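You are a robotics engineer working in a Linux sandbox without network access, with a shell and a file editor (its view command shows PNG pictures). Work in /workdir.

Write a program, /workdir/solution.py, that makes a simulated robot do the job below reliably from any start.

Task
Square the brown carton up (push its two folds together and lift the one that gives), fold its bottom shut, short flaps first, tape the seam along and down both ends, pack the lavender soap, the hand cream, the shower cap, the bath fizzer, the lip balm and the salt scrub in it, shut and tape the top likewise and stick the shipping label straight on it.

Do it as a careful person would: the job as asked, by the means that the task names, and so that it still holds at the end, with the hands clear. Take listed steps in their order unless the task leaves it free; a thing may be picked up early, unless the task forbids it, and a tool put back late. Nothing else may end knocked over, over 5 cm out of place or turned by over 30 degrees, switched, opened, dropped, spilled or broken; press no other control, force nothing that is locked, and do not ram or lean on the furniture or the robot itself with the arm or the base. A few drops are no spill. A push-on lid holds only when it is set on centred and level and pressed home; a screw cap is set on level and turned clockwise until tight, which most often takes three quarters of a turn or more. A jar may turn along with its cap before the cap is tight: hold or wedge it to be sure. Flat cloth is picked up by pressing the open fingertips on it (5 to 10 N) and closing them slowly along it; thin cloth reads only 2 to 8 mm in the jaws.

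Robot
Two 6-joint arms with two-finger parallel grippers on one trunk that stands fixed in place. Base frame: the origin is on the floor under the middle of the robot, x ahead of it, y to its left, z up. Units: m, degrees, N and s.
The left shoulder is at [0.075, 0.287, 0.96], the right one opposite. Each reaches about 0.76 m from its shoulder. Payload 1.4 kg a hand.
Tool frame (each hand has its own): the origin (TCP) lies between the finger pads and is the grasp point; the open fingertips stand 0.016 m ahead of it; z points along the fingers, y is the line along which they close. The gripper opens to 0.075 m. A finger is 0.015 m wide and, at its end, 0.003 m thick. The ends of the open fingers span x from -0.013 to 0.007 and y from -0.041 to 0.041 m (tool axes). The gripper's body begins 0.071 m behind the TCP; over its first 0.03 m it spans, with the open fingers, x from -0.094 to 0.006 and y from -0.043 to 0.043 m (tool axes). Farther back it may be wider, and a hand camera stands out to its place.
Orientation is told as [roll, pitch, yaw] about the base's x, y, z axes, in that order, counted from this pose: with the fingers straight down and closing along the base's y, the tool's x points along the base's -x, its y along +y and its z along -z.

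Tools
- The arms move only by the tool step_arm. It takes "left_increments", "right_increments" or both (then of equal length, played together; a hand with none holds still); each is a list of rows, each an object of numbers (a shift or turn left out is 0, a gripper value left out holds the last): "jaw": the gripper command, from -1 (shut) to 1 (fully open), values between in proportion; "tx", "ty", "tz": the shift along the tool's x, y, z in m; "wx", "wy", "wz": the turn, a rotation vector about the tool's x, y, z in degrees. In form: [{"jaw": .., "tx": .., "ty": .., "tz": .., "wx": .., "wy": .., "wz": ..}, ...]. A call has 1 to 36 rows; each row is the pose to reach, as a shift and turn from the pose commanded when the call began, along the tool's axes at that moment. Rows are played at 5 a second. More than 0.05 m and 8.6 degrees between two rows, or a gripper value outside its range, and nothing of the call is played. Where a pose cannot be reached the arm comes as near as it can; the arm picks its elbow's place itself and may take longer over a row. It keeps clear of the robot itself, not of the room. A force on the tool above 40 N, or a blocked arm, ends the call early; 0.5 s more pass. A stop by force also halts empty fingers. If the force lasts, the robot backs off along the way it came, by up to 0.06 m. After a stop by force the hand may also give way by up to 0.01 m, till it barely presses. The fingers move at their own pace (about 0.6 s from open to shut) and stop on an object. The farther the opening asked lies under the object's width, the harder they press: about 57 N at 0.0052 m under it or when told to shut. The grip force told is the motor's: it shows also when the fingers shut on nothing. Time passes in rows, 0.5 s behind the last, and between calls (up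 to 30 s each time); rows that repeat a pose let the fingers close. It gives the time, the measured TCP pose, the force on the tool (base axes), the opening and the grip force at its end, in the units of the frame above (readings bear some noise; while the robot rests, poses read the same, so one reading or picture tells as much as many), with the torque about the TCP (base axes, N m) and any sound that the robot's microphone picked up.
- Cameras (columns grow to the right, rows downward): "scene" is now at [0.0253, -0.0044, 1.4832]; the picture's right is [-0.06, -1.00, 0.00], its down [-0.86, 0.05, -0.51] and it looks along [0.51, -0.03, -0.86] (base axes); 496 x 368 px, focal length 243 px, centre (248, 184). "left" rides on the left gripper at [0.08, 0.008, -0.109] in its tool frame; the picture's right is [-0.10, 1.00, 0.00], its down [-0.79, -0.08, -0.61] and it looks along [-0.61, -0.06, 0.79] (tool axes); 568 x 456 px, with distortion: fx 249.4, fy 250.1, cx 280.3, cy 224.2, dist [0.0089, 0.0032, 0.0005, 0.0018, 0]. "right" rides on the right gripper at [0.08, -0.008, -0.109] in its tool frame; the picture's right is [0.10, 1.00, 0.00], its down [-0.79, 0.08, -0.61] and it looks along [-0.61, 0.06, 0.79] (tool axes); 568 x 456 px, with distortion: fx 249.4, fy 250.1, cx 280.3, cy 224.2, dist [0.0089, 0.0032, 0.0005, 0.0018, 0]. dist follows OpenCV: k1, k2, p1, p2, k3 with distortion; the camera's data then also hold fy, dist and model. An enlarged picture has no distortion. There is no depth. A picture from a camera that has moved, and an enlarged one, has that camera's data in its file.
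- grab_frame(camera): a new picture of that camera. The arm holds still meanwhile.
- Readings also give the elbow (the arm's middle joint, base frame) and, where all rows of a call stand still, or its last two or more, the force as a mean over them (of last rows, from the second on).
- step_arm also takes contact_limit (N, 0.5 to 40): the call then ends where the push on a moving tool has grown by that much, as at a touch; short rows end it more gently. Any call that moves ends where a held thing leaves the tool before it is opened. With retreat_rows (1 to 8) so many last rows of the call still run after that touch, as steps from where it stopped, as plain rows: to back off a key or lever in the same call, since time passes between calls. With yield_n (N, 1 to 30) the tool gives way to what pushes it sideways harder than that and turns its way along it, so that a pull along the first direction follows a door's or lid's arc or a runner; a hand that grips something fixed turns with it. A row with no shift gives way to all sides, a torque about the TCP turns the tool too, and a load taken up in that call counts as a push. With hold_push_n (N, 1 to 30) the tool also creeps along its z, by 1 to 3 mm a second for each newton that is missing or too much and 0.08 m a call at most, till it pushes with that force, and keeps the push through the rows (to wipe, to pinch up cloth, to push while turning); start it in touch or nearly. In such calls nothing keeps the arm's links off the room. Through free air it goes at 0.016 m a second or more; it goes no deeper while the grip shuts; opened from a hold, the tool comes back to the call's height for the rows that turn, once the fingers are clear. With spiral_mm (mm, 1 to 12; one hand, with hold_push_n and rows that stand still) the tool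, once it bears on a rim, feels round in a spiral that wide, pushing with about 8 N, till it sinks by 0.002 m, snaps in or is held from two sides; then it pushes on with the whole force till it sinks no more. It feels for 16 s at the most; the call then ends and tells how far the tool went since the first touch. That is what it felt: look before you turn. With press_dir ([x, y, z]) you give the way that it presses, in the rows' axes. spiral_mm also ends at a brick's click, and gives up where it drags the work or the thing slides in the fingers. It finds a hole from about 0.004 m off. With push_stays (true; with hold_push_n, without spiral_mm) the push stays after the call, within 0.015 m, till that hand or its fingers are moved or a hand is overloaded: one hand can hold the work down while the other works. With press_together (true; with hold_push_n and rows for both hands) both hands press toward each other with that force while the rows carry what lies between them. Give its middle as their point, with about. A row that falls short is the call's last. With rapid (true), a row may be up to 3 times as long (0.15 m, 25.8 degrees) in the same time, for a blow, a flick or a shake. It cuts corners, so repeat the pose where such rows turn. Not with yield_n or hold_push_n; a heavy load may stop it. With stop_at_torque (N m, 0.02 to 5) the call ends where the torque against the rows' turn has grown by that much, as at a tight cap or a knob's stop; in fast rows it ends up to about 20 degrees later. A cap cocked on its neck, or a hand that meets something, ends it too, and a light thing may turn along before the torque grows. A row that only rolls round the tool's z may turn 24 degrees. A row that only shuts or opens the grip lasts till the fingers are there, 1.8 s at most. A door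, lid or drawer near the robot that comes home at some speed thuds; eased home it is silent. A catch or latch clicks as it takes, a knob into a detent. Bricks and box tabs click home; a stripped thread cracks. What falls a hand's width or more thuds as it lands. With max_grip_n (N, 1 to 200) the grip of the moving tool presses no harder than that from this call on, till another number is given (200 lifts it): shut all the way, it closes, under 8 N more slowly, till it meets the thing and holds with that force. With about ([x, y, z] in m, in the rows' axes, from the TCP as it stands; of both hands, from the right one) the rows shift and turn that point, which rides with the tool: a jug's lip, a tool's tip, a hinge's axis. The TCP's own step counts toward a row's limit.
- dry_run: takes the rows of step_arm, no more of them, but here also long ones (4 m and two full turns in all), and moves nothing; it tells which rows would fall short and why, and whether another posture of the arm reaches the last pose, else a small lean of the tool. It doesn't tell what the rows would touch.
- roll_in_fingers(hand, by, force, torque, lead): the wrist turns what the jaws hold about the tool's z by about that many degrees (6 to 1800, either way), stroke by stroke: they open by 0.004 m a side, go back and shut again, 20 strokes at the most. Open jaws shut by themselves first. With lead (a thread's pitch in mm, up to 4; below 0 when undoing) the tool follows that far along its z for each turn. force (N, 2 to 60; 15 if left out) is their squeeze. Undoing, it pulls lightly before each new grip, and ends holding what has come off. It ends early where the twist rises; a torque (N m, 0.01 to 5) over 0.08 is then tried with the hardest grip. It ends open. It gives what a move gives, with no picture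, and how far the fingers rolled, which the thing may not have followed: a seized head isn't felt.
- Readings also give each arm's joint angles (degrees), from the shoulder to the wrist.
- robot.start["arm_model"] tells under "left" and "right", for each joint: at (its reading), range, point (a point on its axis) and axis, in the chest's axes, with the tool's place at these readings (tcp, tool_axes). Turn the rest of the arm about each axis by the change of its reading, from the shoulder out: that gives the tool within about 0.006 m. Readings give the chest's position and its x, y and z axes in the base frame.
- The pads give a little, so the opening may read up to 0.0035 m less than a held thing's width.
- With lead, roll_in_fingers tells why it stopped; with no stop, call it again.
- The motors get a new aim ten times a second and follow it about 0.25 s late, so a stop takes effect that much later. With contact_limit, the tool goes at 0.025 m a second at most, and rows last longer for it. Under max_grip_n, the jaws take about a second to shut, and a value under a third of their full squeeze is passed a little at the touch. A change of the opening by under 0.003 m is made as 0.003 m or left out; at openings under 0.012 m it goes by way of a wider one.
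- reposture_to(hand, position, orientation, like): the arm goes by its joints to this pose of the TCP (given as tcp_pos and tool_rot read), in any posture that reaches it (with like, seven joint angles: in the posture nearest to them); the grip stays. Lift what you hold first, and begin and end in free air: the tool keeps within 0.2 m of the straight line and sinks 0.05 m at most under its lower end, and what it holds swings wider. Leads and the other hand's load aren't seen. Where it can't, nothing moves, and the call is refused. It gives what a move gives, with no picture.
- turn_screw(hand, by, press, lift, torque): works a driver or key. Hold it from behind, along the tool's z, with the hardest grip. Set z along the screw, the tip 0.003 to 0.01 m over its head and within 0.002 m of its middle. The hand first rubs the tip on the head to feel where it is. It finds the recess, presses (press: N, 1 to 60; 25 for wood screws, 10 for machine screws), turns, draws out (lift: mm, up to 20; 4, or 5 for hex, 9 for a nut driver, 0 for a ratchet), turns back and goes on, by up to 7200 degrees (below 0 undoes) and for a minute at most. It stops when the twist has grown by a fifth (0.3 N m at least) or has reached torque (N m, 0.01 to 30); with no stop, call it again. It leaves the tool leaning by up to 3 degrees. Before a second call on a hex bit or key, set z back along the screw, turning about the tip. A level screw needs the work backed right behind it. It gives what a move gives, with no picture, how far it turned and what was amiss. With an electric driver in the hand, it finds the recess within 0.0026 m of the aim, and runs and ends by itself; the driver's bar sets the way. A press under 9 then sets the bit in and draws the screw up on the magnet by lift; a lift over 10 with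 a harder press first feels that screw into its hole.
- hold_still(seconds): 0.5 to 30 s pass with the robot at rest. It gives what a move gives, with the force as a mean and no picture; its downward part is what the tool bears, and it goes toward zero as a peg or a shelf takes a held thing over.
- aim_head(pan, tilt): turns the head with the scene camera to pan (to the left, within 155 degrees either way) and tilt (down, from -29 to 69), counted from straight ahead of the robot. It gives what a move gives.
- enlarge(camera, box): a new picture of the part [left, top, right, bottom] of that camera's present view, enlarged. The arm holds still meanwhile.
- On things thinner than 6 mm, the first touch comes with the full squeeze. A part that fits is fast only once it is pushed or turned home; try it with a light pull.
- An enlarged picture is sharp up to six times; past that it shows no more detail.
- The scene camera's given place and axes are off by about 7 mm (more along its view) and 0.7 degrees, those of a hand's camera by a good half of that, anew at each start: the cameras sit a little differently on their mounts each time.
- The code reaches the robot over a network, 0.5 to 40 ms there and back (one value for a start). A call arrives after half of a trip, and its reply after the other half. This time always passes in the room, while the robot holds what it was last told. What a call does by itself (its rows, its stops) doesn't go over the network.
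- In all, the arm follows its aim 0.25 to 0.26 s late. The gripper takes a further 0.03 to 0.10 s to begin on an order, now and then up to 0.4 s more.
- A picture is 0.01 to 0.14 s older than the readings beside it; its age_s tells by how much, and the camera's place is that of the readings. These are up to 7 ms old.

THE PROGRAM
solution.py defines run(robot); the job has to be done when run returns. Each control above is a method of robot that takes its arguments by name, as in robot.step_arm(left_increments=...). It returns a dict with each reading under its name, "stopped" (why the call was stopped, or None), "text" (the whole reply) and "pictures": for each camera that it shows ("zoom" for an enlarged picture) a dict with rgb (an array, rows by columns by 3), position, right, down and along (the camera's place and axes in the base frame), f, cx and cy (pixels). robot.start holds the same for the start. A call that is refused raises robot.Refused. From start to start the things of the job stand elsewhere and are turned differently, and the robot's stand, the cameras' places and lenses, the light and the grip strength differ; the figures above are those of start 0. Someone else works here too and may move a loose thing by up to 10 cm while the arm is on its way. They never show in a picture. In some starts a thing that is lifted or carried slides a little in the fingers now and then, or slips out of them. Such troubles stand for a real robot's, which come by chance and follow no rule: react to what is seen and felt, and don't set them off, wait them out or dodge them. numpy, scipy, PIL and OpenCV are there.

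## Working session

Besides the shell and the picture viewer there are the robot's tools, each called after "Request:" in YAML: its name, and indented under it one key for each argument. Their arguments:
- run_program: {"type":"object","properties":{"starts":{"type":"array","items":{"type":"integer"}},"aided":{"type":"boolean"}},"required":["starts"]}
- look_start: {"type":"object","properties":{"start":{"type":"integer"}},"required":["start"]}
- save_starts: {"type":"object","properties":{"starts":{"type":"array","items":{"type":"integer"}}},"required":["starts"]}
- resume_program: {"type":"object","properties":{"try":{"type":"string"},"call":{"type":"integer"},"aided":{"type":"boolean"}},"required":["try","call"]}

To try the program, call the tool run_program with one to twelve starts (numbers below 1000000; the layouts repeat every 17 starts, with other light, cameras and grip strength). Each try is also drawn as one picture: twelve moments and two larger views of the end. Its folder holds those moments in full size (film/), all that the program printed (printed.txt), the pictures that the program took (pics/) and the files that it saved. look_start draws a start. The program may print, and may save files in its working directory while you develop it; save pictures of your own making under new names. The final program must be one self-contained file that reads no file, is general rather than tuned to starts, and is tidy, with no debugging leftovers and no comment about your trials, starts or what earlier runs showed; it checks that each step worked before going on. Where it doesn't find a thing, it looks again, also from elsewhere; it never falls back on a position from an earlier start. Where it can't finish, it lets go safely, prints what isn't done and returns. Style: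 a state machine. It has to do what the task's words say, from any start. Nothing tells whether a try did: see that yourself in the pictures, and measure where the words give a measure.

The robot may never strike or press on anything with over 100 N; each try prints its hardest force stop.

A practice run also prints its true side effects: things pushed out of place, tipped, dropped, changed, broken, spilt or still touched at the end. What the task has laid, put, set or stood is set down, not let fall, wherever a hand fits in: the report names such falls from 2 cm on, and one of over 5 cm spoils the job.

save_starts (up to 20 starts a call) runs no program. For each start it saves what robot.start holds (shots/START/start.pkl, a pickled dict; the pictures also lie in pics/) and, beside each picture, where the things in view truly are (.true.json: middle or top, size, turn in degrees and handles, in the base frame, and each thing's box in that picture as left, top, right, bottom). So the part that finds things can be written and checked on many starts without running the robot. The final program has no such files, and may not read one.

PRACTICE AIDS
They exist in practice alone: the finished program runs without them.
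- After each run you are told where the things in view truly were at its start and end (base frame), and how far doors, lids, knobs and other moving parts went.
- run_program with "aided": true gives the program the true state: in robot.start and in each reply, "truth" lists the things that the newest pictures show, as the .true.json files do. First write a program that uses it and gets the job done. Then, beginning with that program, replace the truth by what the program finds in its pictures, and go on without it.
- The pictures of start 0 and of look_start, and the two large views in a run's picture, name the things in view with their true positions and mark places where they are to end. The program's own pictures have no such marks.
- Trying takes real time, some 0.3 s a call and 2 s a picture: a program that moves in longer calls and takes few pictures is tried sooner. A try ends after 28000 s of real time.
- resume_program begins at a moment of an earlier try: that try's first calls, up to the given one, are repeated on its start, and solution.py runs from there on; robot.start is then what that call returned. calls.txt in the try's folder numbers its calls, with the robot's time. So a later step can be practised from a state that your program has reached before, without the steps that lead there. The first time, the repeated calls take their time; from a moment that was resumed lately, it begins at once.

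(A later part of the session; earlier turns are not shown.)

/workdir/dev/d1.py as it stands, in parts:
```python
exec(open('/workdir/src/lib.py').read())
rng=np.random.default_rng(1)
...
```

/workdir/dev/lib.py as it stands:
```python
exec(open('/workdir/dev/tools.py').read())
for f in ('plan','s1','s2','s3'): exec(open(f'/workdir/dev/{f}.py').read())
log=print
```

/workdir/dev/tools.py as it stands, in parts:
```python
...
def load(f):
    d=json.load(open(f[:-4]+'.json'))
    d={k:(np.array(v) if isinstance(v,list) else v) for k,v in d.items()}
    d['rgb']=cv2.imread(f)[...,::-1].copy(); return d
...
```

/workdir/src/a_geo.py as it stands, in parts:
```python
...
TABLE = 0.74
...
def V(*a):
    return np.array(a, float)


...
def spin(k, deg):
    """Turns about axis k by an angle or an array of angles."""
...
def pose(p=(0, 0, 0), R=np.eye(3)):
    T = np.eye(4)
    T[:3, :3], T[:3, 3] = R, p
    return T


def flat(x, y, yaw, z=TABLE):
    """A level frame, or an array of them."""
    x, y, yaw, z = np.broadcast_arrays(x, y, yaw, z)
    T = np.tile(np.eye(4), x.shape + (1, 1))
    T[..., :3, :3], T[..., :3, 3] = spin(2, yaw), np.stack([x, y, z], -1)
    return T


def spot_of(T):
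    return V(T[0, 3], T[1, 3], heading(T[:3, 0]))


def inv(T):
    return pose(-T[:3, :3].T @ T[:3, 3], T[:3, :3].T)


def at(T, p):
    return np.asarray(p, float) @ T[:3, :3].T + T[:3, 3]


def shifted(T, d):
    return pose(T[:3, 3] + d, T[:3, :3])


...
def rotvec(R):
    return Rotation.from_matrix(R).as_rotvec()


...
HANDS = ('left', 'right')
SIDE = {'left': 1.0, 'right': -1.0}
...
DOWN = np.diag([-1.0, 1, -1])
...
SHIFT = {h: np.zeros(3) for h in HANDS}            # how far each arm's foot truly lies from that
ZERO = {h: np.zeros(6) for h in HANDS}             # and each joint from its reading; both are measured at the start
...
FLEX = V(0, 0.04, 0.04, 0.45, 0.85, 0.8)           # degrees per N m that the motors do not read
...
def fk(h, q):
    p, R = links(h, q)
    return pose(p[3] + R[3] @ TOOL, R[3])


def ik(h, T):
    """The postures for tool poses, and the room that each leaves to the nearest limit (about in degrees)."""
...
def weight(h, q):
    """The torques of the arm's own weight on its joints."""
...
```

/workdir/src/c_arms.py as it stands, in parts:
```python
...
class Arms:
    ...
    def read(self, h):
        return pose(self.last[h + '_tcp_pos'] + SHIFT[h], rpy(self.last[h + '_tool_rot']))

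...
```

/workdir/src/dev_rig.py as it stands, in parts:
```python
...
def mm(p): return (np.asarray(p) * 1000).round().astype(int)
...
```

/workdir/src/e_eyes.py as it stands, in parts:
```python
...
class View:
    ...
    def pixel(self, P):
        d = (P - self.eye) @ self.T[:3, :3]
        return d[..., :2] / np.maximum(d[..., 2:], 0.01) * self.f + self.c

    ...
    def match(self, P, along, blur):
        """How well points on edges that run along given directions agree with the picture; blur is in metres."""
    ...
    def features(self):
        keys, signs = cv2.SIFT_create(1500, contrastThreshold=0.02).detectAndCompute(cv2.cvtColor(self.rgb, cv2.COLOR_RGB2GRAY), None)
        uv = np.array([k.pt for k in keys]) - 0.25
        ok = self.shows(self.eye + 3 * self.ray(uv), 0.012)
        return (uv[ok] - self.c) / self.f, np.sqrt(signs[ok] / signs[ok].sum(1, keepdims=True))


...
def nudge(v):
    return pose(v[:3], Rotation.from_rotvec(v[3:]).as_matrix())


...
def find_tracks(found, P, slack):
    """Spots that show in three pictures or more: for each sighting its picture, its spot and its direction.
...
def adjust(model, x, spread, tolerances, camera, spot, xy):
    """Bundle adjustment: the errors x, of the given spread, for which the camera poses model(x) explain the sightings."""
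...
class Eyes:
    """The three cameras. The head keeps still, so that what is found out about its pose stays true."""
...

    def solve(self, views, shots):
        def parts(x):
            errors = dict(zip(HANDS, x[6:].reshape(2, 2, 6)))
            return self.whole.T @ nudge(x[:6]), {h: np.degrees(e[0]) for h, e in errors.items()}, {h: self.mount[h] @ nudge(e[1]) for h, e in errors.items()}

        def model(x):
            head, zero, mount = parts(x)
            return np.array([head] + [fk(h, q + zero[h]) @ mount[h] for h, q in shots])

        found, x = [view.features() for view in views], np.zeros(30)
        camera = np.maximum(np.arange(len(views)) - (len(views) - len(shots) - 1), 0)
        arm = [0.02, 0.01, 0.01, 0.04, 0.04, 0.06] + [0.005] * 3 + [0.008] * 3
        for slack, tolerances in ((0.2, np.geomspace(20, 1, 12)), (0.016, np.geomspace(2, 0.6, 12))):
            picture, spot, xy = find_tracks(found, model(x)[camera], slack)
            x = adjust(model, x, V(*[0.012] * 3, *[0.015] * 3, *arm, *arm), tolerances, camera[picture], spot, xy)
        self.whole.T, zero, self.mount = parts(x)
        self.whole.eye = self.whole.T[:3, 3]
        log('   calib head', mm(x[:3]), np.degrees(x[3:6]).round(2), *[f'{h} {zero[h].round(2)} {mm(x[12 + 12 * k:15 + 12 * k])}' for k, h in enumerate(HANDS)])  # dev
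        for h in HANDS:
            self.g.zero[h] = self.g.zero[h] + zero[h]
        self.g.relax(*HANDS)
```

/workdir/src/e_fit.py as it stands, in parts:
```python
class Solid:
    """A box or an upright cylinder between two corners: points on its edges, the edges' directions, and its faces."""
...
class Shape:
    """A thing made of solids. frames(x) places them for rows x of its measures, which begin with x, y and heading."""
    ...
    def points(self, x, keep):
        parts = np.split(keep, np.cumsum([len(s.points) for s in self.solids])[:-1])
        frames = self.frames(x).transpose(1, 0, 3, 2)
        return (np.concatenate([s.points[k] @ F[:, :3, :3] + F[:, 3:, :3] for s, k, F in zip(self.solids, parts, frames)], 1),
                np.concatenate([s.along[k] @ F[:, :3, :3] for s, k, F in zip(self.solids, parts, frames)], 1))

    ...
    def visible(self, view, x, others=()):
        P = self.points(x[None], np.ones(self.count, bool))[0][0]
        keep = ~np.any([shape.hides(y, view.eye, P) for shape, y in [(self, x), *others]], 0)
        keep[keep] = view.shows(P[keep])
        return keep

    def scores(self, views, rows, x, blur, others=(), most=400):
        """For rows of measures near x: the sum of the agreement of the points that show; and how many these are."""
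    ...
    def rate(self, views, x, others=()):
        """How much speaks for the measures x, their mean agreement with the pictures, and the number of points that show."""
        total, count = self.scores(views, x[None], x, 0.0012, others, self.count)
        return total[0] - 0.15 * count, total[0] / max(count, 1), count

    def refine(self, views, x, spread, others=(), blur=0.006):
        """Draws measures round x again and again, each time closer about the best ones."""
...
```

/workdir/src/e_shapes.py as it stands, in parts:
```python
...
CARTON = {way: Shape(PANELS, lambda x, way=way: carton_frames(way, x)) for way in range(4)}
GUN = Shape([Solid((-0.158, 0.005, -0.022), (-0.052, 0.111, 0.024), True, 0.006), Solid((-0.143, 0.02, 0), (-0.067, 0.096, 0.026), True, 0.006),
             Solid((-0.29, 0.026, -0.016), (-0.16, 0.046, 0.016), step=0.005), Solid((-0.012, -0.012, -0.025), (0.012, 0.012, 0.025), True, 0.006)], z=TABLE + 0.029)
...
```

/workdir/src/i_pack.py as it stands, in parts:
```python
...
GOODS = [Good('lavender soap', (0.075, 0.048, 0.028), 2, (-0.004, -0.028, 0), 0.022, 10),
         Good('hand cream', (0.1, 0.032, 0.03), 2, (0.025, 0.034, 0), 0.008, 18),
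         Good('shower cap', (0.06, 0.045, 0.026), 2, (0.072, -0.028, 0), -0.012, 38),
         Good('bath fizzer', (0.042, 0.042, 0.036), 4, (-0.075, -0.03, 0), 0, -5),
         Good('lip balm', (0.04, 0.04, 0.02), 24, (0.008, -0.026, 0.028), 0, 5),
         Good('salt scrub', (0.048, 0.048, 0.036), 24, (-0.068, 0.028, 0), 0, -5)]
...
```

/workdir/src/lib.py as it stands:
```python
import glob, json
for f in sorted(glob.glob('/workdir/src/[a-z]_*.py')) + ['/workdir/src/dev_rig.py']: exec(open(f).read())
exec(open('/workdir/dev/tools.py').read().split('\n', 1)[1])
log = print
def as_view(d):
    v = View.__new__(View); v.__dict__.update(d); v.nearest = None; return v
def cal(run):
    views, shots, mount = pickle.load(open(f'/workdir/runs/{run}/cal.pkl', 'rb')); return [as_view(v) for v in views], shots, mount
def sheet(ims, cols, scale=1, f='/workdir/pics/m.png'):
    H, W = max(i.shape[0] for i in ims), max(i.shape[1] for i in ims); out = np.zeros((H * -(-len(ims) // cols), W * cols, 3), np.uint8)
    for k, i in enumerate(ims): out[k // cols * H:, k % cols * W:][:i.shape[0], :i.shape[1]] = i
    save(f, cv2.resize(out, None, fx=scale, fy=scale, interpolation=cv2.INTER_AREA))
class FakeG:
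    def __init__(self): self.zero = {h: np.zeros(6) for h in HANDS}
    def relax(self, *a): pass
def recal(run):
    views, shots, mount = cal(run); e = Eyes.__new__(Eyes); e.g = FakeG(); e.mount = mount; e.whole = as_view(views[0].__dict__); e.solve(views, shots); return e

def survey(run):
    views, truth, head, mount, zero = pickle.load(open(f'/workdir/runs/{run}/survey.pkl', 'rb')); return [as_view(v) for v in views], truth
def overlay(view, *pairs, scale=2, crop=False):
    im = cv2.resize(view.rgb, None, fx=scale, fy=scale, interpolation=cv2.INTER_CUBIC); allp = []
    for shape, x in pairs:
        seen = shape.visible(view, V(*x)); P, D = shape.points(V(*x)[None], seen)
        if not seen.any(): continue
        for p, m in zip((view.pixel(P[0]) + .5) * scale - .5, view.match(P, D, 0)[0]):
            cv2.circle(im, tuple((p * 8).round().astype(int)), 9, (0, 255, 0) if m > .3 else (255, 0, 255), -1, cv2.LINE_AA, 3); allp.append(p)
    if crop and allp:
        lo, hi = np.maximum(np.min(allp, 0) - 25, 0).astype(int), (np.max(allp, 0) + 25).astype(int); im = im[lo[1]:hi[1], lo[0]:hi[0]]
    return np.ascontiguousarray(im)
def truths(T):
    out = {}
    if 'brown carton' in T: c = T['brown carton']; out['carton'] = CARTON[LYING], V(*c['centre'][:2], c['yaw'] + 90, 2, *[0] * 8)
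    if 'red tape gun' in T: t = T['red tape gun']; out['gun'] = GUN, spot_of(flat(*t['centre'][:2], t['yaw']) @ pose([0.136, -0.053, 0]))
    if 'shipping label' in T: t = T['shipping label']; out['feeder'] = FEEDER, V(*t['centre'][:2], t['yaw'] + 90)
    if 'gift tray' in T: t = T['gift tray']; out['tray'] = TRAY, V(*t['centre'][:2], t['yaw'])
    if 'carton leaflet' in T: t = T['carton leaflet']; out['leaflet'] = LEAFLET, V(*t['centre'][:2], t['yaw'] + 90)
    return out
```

```bash
cd /workdir; python3 - <<'E'
p='/workdir/src/e_eyes.py'; s=open(p).read()
a=s.index("    def solve(self, views, shots):")
s=s[:a]+'''    def solve(self, views, shots):
        """The readings of a tool's place hold where it points down in the middle of its reach; that anchors the result."""
        usual = {h: ik(h, pose([0.4, 0.25 * s, 0.85], DOWN))[0] for h, s in SIDE.items()}

        def arm(h, errors):
            zero = np.degrees(errors[:6])
            shift = (fk(h, usual[h]) - fk(h, usual[h] + zero + FLEX * weight(h, usual[h])))[:3, 3] + 0.002 * Z + errors[12:]
            return shift, zero, self.mount[h] @ nudge(errors[6:12])

        def model(x):
            arms = {h: arm(h, errors) for h, errors in zip(HANDS, x[6:].reshape(2, -1))}
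            return np.array([self.whole.T @ nudge(x[:6])] + [shifted(fk(h, q + arms[h][1]), arms[h][0]) @ arms[h][2] for h, q in shots])

        spread = V(*[0.012] * 3, *[0.015] * 3, *([0.015, 0.01, 0.01, 0.05, 0.04, 0.06] + [0.005] * 3 + [0.008] * 3 + [0.001] * 3) * 2)
        found, x = [view.features() for view in views], 0 * spread
        camera = np.maximum(np.arange(len(views)) - (len(views) - len(shots) - 1), 0)
        for slack, tolerances in ((0.2, np.geomspace(20, 1, 12)), (0.016, np.geomspace(2, 0.6, 12))):
            picture, spot, xy = find_tracks(found, model(x)[camera], slack)
            x = adjust(model, x, spread, tolerances, camera[picture], spot, xy)
        self.whole.T = model(x)[0]
        self.whole.eye = self.whole.T[:3, 3]
        for h, errors in zip(HANDS, x[6:].reshape(2, -1)):
            shift, zero, self.mount[h] = arm(h, errors)
            self.g.correct(h, shift, zero)
        log('   calib head', mm(x[:3]), np.degrees(x[3:6]).round(2), *[f'{h} {mm(SHIFT[h])} {ZERO[h].round(2)} {mm(x[12 + 15 * k:15 + 15 * k])} {mm(x[18 + 15 * k:21 + 15 * k])}' for k, h in enumerate(HANDS)])  # dev


'''
open(p,'w').write(s)
p='/workdir/src/lib.py'; s=open(p).read()
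a=s.index("class FakeG"); b=s.index("def survey")
s=s[:a]+'''class FakeG:
    def correct(self, h, shift, zero): SHIFT[h] += shift; ZERO[h] += zero
def recal(run):
    for h in HANDS: SHIFT[h] *= 0; ZERO[h] *= 0
    views, shots, mount = cal(run); e = Eyes.__new__(Eyes); e.g = FakeG(); e.mount = mount; e.whole = as_view(views[0].__dict__); e.solve(views, shots)
    for v, T in zip(views, [e.whole.T] * 4 + [fk(h, q + ZERO[h]) @ e.mount[h] for h, q in shots]): v.T, v.eye = T, T[:3, 3]
    e.views = views; return e
def six(D): return f'{(D[:3,3]*1000).round(1)} {np.degrees(rotvec(D[:3,:3])).round(2)}'
def gauge(views,T):
    tr=truths(T); items=[]; names=[n for n in ('gun','carton','tray','feeder') if n in tr]
    for v in views:
        for n in names:
            shape,y=tr[n]; k=shape.visible(v,y,[tr[m] for m in names if m!=n]); k[::2]=False
            if k.sum()>20: items.append((v,*[a[0] for a in shape.points(y[None],k)]))
    rng=np.random.default_rng(0); g=np.zeros(6); w=V(*[.006]*3,*[.012]*3); C=pose([.45,.1,.75])
    for blur in np.geomspace(.01,.001,14):
        rows=g+w*rng.normal(size=(250,6)); G=np.array([C@nudge(r)@inv(C) for r in rows]); RT=G[:,:3,:3].transpose(0,2,1)
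        tot=sum(v.match(p@RT+G[:,None,:3,3],d@RT,blur).sum(1) for v,p,d in items); b=rows[np.argsort(-tot)[:20]]; g,w=b.mean(0),.7*b.std(0)+.4*w
    return C@nudge(g)@inv(C),six(nudge(g)),(tot.max()/sum(len(p) for _,p,_ in items)).round(2)

'''+s[b:]
open(p,'w').write(s)
E
cat > /tmp/t7.py <<'E'
exec(open('/workdir/src/lib.py').read())
import sys
for run in sys.argv[1:]:
    e=recal(run); vs,T=survey(run); G,txt,sc=gauge(e.views[1:],T); print(run,'GAUGE',txt,sc)
    for v in vs: v.T,v.eye=e.whole.T,e.whole.eye
    for v in e.views: v.nearest=None
    pickle.dump(([v.__dict__ for v in vs],T,[v.__dict__ for v in e.views],G,(e.whole.T,e.mount,SHIFT,ZERO)),open(f'/workdir/runs/{run}/survey2.pkl','wb'))
    tr=truths(T); out=[]
    for n,k in (('gun',1),('carton',2),('tray',3),('feeder',4)):
        shape,x=tr[n]; sp=np.zeros(len(x)); sp[:3]=.006,.006,2
        y=shape.refine([vs[k]],x,sp); out.append(f'{n} {mm((y-x)[:2])} {y[2]-x[2]:.1f} r{shape.rate([vs[k]],y)[1]:.2f}')
    print('   ',*out,sep=' | ')
E
python3 /tmp/t7.py 071_start4 071_start7 071_start11 071_start2 | cut -c1-220 | sed 's/adjust.*rest/rest/'
```

```text
   rest [0.5 0.4 0.3 2.4 1.8 2. ] [0 1 3 2 2 1 3 4 3 2 1 2 2 1 3 3 3 2 2 2 3 4 6 5 1]
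   rest [0.7 0.6 0.4 2.7 1.8 2. ] [0 3 3 1 2 2 3 4 4 3 2 2 2 3 3 4 3 2 2 2 4 4 8 5 1]
   calib head [-5 -8  4] [ 0.33 -0.04  0.1 ] left [-13   4   6] [-0.68  0.2  -0.55 -2.92 -2.44 -1.52] [-1  0  4] [0 1 0] right [22  6 -4] [ 0.15 -0.07 -0.58  6.07  1.14 -1.87] [ 0 -5  2] [ 0 -1  0]
071_start4 GAUGE [-1.1  2.   0.8] [ 0.05  0.1  -0.5 ] 0.5
    | gun [7 7] 1.0 r0.64 | carton [-2  1] -0.5 r0.67 | tray [-3  0] 0.2 r0.76 | feeder [-1  2] -0.4 r0.60
   rest [0.3 0.3 0.4 1.8 1.7 1.8] [1 2 4 1 2 1 4 2 1 1 2 2 3 2 3 2 3 2 1 3 3 3 3 4 3]
   rest [0.4 0.4 0.5 2.2 1.9 1.9] [1 3 3 1 2 2 4 2 2 1 2 3 3 2 3 3 3 2 0 3 3 4 4 5 4]
   calib head [ 0 -8  7] [-1.81 -0.43 -0.15] left [-9  3  7] [-0.45 -0.05  0.4  -3.11 -1.42  1.29] [ 2 -1  3] [ 0 -1  0] right [-2  5  8] [ 0.34  0.02  0.51 -1.31  2.07 -0.18] [ 4 -3 -2] [0 1 1]
071_start7 GAUGE [-1.6 -0.5 -2. ] [-0.11  0.3  -0.4 ] 0.5
    | gun [5 2] 0.1 r0.73 | carton [0 2] -0.1 r0.64 | tray [-3  2] 0.3 r0.84 | feeder [-2 -2] 0.3 r0.60
   rest [0.2 0.3 0.3 1.8 1.1 1.2] [0 1 2 2 2 2 3 1 2 1 2 2 1 1 1 3 1 1 0 2 1 1 5 3 2]
   rest [0.3 0.4 0.3 2.1 1.3 1.4] [0 2 2 4 2 1 3 1 3 2 2 2 1 2 1 5 2 1 1 2 2 1 5 3 3]
   calib head [  6 -11  15] [-0.97  0.81  0.05] left [10 -2  2] [-0.11  0.32 -0.53  2.64 -0.2  -1.57] [1 1 0] [0 1 0] right [9 1 5] [-0.13 -0.16  0.59  1.05 -0.29 -0.39] [-1 -4 -4] [ 0 -1  0]
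071_start11 GAUGE [-1.6  0.6 -0.3] [-0.15  0.36 -0.28] 0.48
    | gun [5 6] 0.7 r0.64 | carton [-2  4] -0.4 r0.61 | tray [-3  1] 0.2 r0.73 | feeder [-1  1] 0.1 r0.60
   rest [0.4 0.4 0.3 1.6 1.4 2.3] [1 1 4 2 1 2 2 4 2 2 2 1 2 1 2 1 2 2 4 3 3 2 5 1 3]
   rest [0.6 0.6 0.6 1.9 1.4 2.3] [1 1 3 2 2 3 2 3 2 3 2 2 2 3 3 2 2 3 3 2 4 2 4 1 6]
   calib head [ -4 -14  22] [-1.28  0.17  0.46] left [ 8 -2  6] [-0.26  0.7  -0.36  1.64 -0.83 -2.26] [ 0  0 -4] [0 0 0] right [-4 -3  9] [ 0.54  0.32  0.24 -1.83  1.06  3.27] [-2  1 -2] [0 0 0]
071_start2 GAUGE [-1.6 -1.2 -2.2] [-0.14  0.86 -0.21] 0.5
    | gun [4 0] -0.5 r0.69 | carton [-1 -1] 0.2 r0.68 | tray [-5  2] 0.2 r0.83 | feeder [-3 -4] -1.0 r0.54
```

```bash
cd /workdir; cat >> src/lib.py <<'E'
def survey2(run):
    vs, T, hs, G, c = pickle.load(open(f'/workdir/runs/{run}/survey2.pkl', 'rb')); return [as_view(v) for v in vs], T, [as_view(v) for v in hs], G
def best_views(views, shape, x, n):
    return sorted(views, key=lambda v: -shape.visible(v, x).sum() / np.linalg.norm(v.eye - V(*x[:2], TABLE)))[:n]
E
cat > /tmp/t8.py <<'E'
exec(open('/workdir/src/lib.py').read())
vs,T,hs,G=survey2('071_start7'); tr=truths(T); ims=[]
for n,k in (('gun',1),('feeder',4)):
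    shape,x=tr[n]; B=best_views(hs[4:],shape,x,3); sp=np.zeros(len(x)); sp[:3]=.006,.006,2
    y=shape.refine([vs[k]]+B,x,sp); print(n,y-x)
    for v in [vs[k]]+B:
        im=overlay(v,(shape,y),scale=3,crop=True); f=370/max(im.shape[:2]); ims.append(cv2.resize(im,None,fx=f,fy=f,interpolation=cv2.INTER_AREA))
sheet(ims,4); print(T['carton leaflet'],[ (k,v['size']) for k,v in T.items() if 'carton' not in k])
E
python3 /tmp/t8.py
```

```text
gun [0.004  0.0003 0.4447]
feeder [-0.0028 -0.0028  0.1675]Traceback (most recent call last):
  File "/tmp/t8.py", line 8, in <module>
    sheet(ims,4); print(T['carton leaflet'],[ (k,v['size']) for k,v in T.items() if 'carton' not in k])
                        ~^^^^^^^^^^^^^^^^^^
KeyError: 'carton leaflet'
```

View /workdir/pics/m.png

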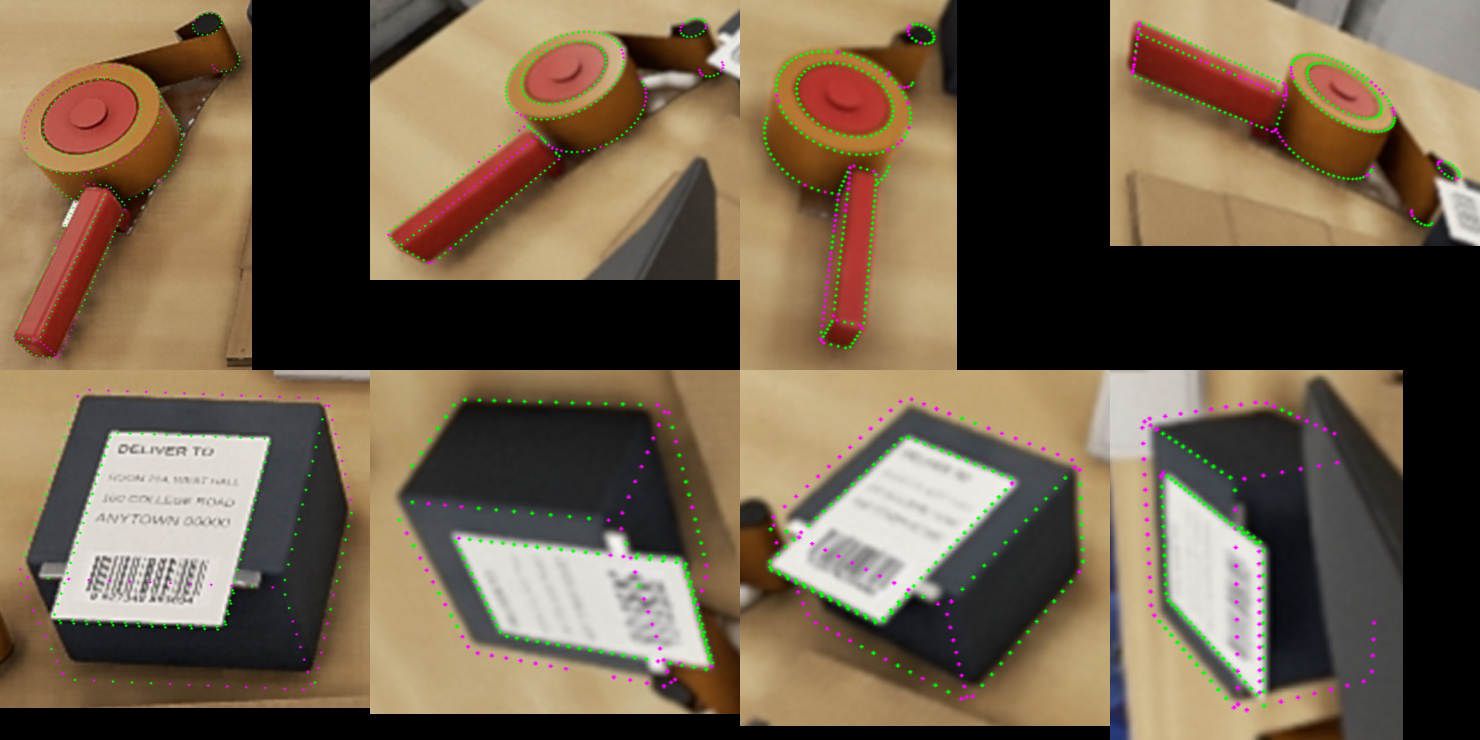

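```bash
cd /workdir; cat > /tmp/t9.py <<'E'
exec(open('/workdir/src/lib.py').read())
MODELS={'gun':(lambda p:Shape([Solid((p[0]-p[2],p[1]-p[2],p[3]),(p[0]+p[2],p[1]+p[2],p[4]),True,.006),Solid((p[0]-p[5],p[1]-p[5],0),(p[0]+p[5],p[1]+p[5],p[6]),True,.006),Solid(p[7:10],p[10:13],step=.005),
   Solid((p[13]-p[15],p[14]-p[15],-p[16]),(p[13]+p[15],p[14]+p[15],p[16]),True,.006)],z=TABLE+.029),[-.101,.06,.053,-.022,.024,.038,.026,-.287,.026,-.016,-.157,.048,.016,.004,.002,.012,.025]),
 'feeder':(lambda p:Shape([Solid((p[0],-p[1],0),(p[2],p[1],p[3])),Solid((p[4],-p[5],p[6]-.001),(p[7],p[5],p[6]),step=.006)]),[-.024,.058,.083,.074,-.057,.038,.0755,.057]),
 'tray':(lambda p:Shape([Solid((-p[0],-p[1],0),(p[0],p[1],p[2])),Solid((-p[3],-p[4],0),(p[3],p[4],p[5]))]),[.11,.135,.011,.105,.13,.012])}
for n,(mk,p0) in MODELS.items():
    data=[]
    for s in (4,7,11,2):
        vs,T,hs,G=survey2(f'071_start{s}'); shape,x=truths(T)[n]; B=best_views(hs[4:],shape,x,4)+[vs[{'gun':1,'feeder':4,'tray':3}[n]]]
        for v in B: v.T=inv(G)@v.T; v.eye=v.T[:3,3]
        data.append((B,x))
    p=V(*p0)
    def score(p):
        sh=mk(p); r=np.array([sh.scores(B,x[None],x,.0012,(),9999) for B,x in data],object); return sum(r[:,0])[0]/sum(r[:,1])
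    best=score(p)
    for step in (.003,.0015,.0015,.0007):
        for i in range(len(p)):
            for d in (step,-step):
                q=p.copy(); q[i]+=d; sc=score(q)
                if sc>best: best,p=sc,q; break
    print(n,round(best,2),(p*1000).round(1))
for s in (4,11,2):
    T=survey2(f'071_start{s}')[1]; print(T.get('carton leaflet'))
print([(k,v['size']) for k,v in T.items() if 'brown carton' not in k])
E
timeout 550 python3 /tmp/t9.py
```

```text
gun 0.71 [-100.2   62.3   53.7  -24.3   24.7   38.    26.  -289.3   26.   -13.  -160.    43.5   15.3    3.3    2.8   11.3   25.7]
feeder 0.72 [-23.3  58.8  82.2  74.  -58.5  38.8  77.   57. ]
tray 0.66 [110.7 135.7   8.  108.7 134.5  10.5]
{'name': 'carton leaflet', 'centre': [0.803, 0.009, 0.873], 'size': [0.42, 0.193, 0.265], 'yaw': -94.0, 'tilt': 0, 'foot_top_z': [0.74, 1.005]}
{'name': 'carton leaflet', 'centre': [0.837, -0.002, 0.873], 'size': [0.42, 0.193, 0.265], 'yaw': -82.0, 'tilt': 0, 'foot_top_z': [0.74, 1.005]}
{'name': 'carton leaflet', 'centre': [0.87, 0.111, 0.873], 'size': [0.42, 0.193, 0.265], 'yaw': -100.0, 'tilt': 0, 'foot_top_z': [0.74, 1.005]}Traceback (most recent call last):
  File "/tmp/t9.py", line 24, in <module>
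    print([(k,v['size']) for k,v in T.items() if 'brown carton' not in k])
              ~^^^^^^^^
KeyError: 'size'
```

```bash
cd /workdir; python3 - <<'E'
p='/workdir/src/e_shapes.py'; s=open(p).read()
a=s.index("GUN = Shape")
s=s[:a]+'''GUN = Shape([Solid((-0.157, 0.006, -0.024), (-0.05, 0.113, 0.0245), True, 0.006), Solid((-0.1415, 0.0215, 0), (-0.0655, 0.0975, 0.026), True, 0.006),
             Solid((-0.292, 0.0225, -0.014), (-0.163, 0.0415, 0.015), step=0.005), Solid((-0.0115, -0.0115, -0.025), (0.0115, 0.0115, 0.025), True, 0.006)], z=TABLE + 0.029)
FEEDER = Shape([Solid((-0.023, -0.059, 0), (0.082, 0.059, 0.074)), Solid((-0.0575, -0.0385, 0.075), (0.057, 0.0385, 0.0765), step=0.006)])
TRAY = Shape([Solid((-0.11, -0.135, 0), (0.11, 0.135, 0.01))])
LEAFLET = Shape([Solid((0, -0.21, 0), (0.002, 0.21, 0.282), step=0.012, frame=pose(R=spin(1, 20)))])
'''
open(p,'w').write(s)
p='/workdir/src/lib.py'; s=open(p).read()
s=s.replace("pose([0.136, -0.053, 0])","pose([0.1393, -0.05, 0])").replace("LEAFLET, V(*t['centre'][:2], t['yaw'] + 90)","LEAFLET, spot_of(flat(*t['centre'][:2], t['yaw'] + 90) @ pose([-.0965, 0, 0]))")
open(p,'w').write(s)
p='/workdir/src/dev_rig.py'; s=open(p).read()
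s=s.replace("pose([0.136, -0.053, 0])","pose([0.1393, -0.05, 0])")
open(p,'w').write(s)
E
cat > /tmp/t10.py <<'E'
exec(open('/workdir/src/lib.py').read())
ims=[]
for r in ('071_start4','071_start7','071_start2','070_start0','070_start3','071_start11'):
    vs,T=survey(r); ims.append(vs[3].rgb)
vs,T,hs,G=survey2('071_start11'); ims[-1]=overlay(vs[5],truths(T)['leaflet'],scale=1)
sheet(ims,3)
E
python3 /tmp/t10.py; ls runs | grep -E '^0(09|35|36)' | tr '\n' ' '; ls runs/009_start5/pics | tr '\n' ' '
```

```text
009_start0 009_start1 009_start10 009_start11 009_start12 009_start2 009_start4 009_start5 009_start6 009_start7 009_start8 009_start9 035_start11 035_start28 036_start0 036_start1003 036_start5 000_left.json 000_left.png 000_right.json 000_right.png 000_scene.json 000_scene.png 003_scene.json 003_scene.png 004_zoom.json 004_zoom.png 005_zoom.json 005_zoom.png 006_zoom.json 006_zoom.png 
```

View /workdir/pics/m.png

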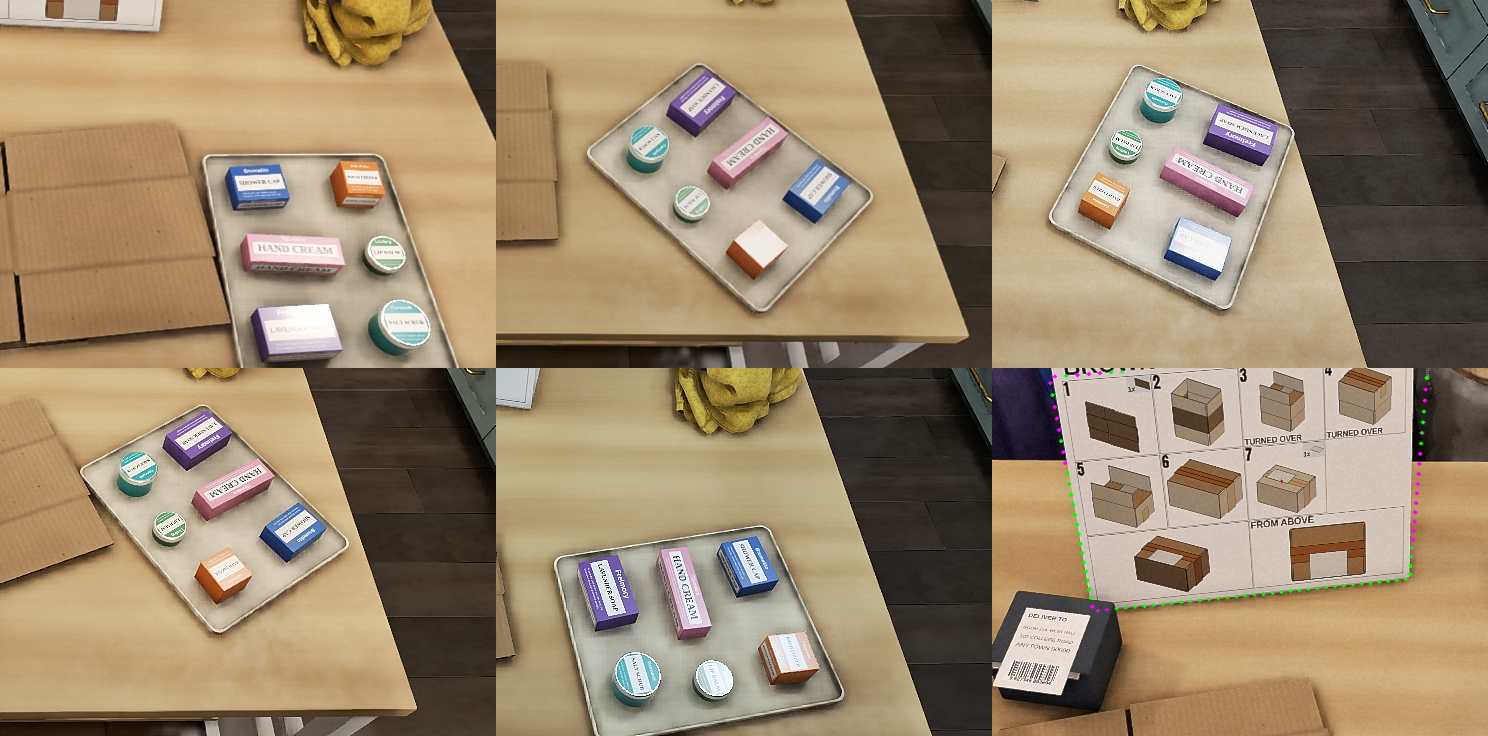

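```bash
cd /workdir; sed -i 's/^for run in sys.argv\[1:\]:/for run in sys.argv[1:]:/' /tmp/t7.py; cp /tmp/t7.py dev/resurvey.py; python3 dev/resurvey.py 070_start0 070_start3 2>&1 | cut -c1-220 | sed 's/adjust.*rest/rest/' | grep -v rest; cat > /tmp/t11.py <<'E'
exec(open('/workdir/src/lib.py').read())
for r in ('071_start4','071_start7','071_start2','070_start0','070_start3','071_start11'):
    vs,T,hs,G=survey2(r); v=vs[3]; hsv=cv2.cvtColor(v.rgb,cv2.COLOR_RGB2HSV_FULL).astype(float)*(360/256,1/255,1/255); out=[]
    for g in GOODS:
        t=T[g.name]; m=np.zeros(hsv.shape[:2],np.uint8); P=at(G@flat(*t['centre'][:2],t['yaw'],t['centre'][2]),g.corners*(.85 if g.ways<9 else .65,)*1*(1,1,1))
        cv2.fillConvexPoly(m,cv2.convexHull(v.pixel(P).round().astype(np.int32)),1); p=hsv[m>0]; s=p[p[:,1]>.25]
        out.append(f"{g.name.split()[1]} {len(s)/len(p):.2f} h{np.percentile(s[:,0],[10,50,90]).round().astype(int) if len(s) else 0} s{np.percentile(p[:,1],90):.2f}")
    print(r,*out,sep='|')
    v=vs[1]; hsv=cv2.cvtColor(v.rgb,cv2.COLOR_RGB2HSV_FULL).astype(float)*(360/256,1/255,1/255); Gx=flat(*truths(T)['gun'][1],TABLE+.029)
    def px(v,hsv,P): u=v.pixel(at(G,P)).round().astype(int); return hsv[min(u[1],367),min(u[0],495)].round(2)
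    print('      hub',px(v,hsv,at(Gx,[-.12,.04,.026])),'handle',px(v,hsv,at(Gx,[-.23,.032,.015])),'roll',px(v,hsv,at(Gx,[-.15,.06,.025])),'table',px(v,hsv,V(.3,.35,.74)),'carton',px(v,hsv,V(*T['brown carton']['centre'])))
E
python3 /tmp/t11.py
```

```text
   calib head [  9 -14  11] [-1.34  0.56  0.09] left [-3  1  7] [ 0.16  0.14  0.15 -1.33  0.03  0.06] [ 2  2 -5] [0 0 0] right [ 6 -7  4] [-0.33  0.31 -0.27  1.37 -2.07  5.83] [ 0 -3 -1] [0 0 0]
070_start0 GAUGE [-3.6  1.5 -0.9] [ 0.09  0.7  -0.26] 0.53
    | gun [-3 -1] -1.4 r0.85 | carton [-3  4] 0.0 r0.71 | tray [-8  1] 0.3 r0.74 | feeder [-5 -1] -1.0 r0.87
   calib head [  0 -12  -2] [-0.61 -0.17  0.48] left [-2 -1  7] [ 0.31  0.02  0.25 -1.01  1.56  2.05] [ 3 -2  0] [0 0 0] right [10 -1  4] [-0.16  0.46 -0.19  2.05 -0.74  0.82] [2 1 7] [0 0 0]
070_start3 GAUGE [-4.4  1.5 -1.2] [ 0.18  0.67 -0.19] 0.48
    | gun [-1  2] -0.4 r0.86 | carton [-3  5] -0.1 r0.67 | tray [-2 -1] 0.6 r0.80 | feeder [-4  1] -0.3 r0.86
071_start4|soap 0.10 h[ 24 274 278] s0.26|cream 0.26 h[  3  17 354] s0.33|cap 0.44 h[217 219 224] s0.56|fizzer 0.65 h[21 24 29] s0.80|balm 0.11 h[ 55  83 100] s0.27|scrub 0.27 h[165 174 179] s0.53
      hub [5.62 0.59 0.73] handle [7.03 0.56 0.76] roll [30.94  0.44  0.78] table [32.34  0.47  0.6 ] carton [33.75  0.43  0.76]
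071_start7|soap 0.50 h[266 267 271] s0.47|cream 0.32 h[  3 347 356] s0.42|cap 0.57 h[215 218 222] s0.71|fizzer 0.43 h[20 21 22] s0.81|balm 0.07 h[65 80 93] s0.19|scrub 0.35 h[166 176 179] s0.54
      hub [5.62 0.64 0.72] handle [7.03 0.55 0.71] roll [33.75  0.53  0.74] table [37.97  0.39  0.7 ] carton [30.94  0.47  0.62]
071_start2|soap 0.59 h[260 262 264] s0.51|cream 0.41 h[336 338 340] s0.44|cap 0.24 h[221 222 224] s0.66|fizzer 0.67 h[21 28 32] s0.79|balm 0.26 h[101 138 139] s0.37|scrub 0.43 h[177 181 184] s0.61
      hub [2.81 0.31 0.76] handle [2.81 0.47 0.73] roll [23.91  0.14  0.84] table [37.97  0.33  0.75] carton [32.34  0.41  0.64]
070_start0|soap 0.62 h[271 273 290] s0.44|cream 0.39 h[ 34 353 357] s0.46|cap 0.61 h[215 218 222] s0.67|fizzer 0.57 h[21 21 28] s0.84|balm 0.28 h[ 65 114 120] s0.33|scrub 0.40 h[163 174 177] s0.58
      hub [7.03 0.53 0.8 ] handle [9.84 0.42 0.83] roll [33.75  0.3   0.86] table [37.97  0.37  0.78] carton [33.75  0.46  0.71]
070_start3|soap 0.53 h[253 255 257] s0.47|cream 0.14 h[332 342 346] s0.31|cap 0.57 h[215 218 224] s0.62|fizzer 0.39 h[21 22 25] s0.73|balm 0.06 h[ 96 110 120] s0.12|scrub 0.37 h[174 187 188] s0.48
      hub [5.62 0.39 0.72] handle [2.81 0.53 0.66] roll [37.97  0.19  0.78] table [33.75  0.38  0.56] carton [32.34  0.44  0.54]
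071_start11|soap 0.52 h[274 280 290] s0.43|cream 0.31 h[352 353 356] s0.48|cap 0.26 h[221 225 228] s0.55|fizzer 0.76 h[20 22 30] s0.87|balm 0.30 h[ 37 103 115] s0.34|scrub 0.40 h[162 173 177] s0.59
      hub [7.03 0.59 0.74] handle [7.03 0.56 0.78] roll [28.12  0.42  0.8 ] table [29.53  0.53  0.6 ] carton [32.34  0.5   0.67]
```

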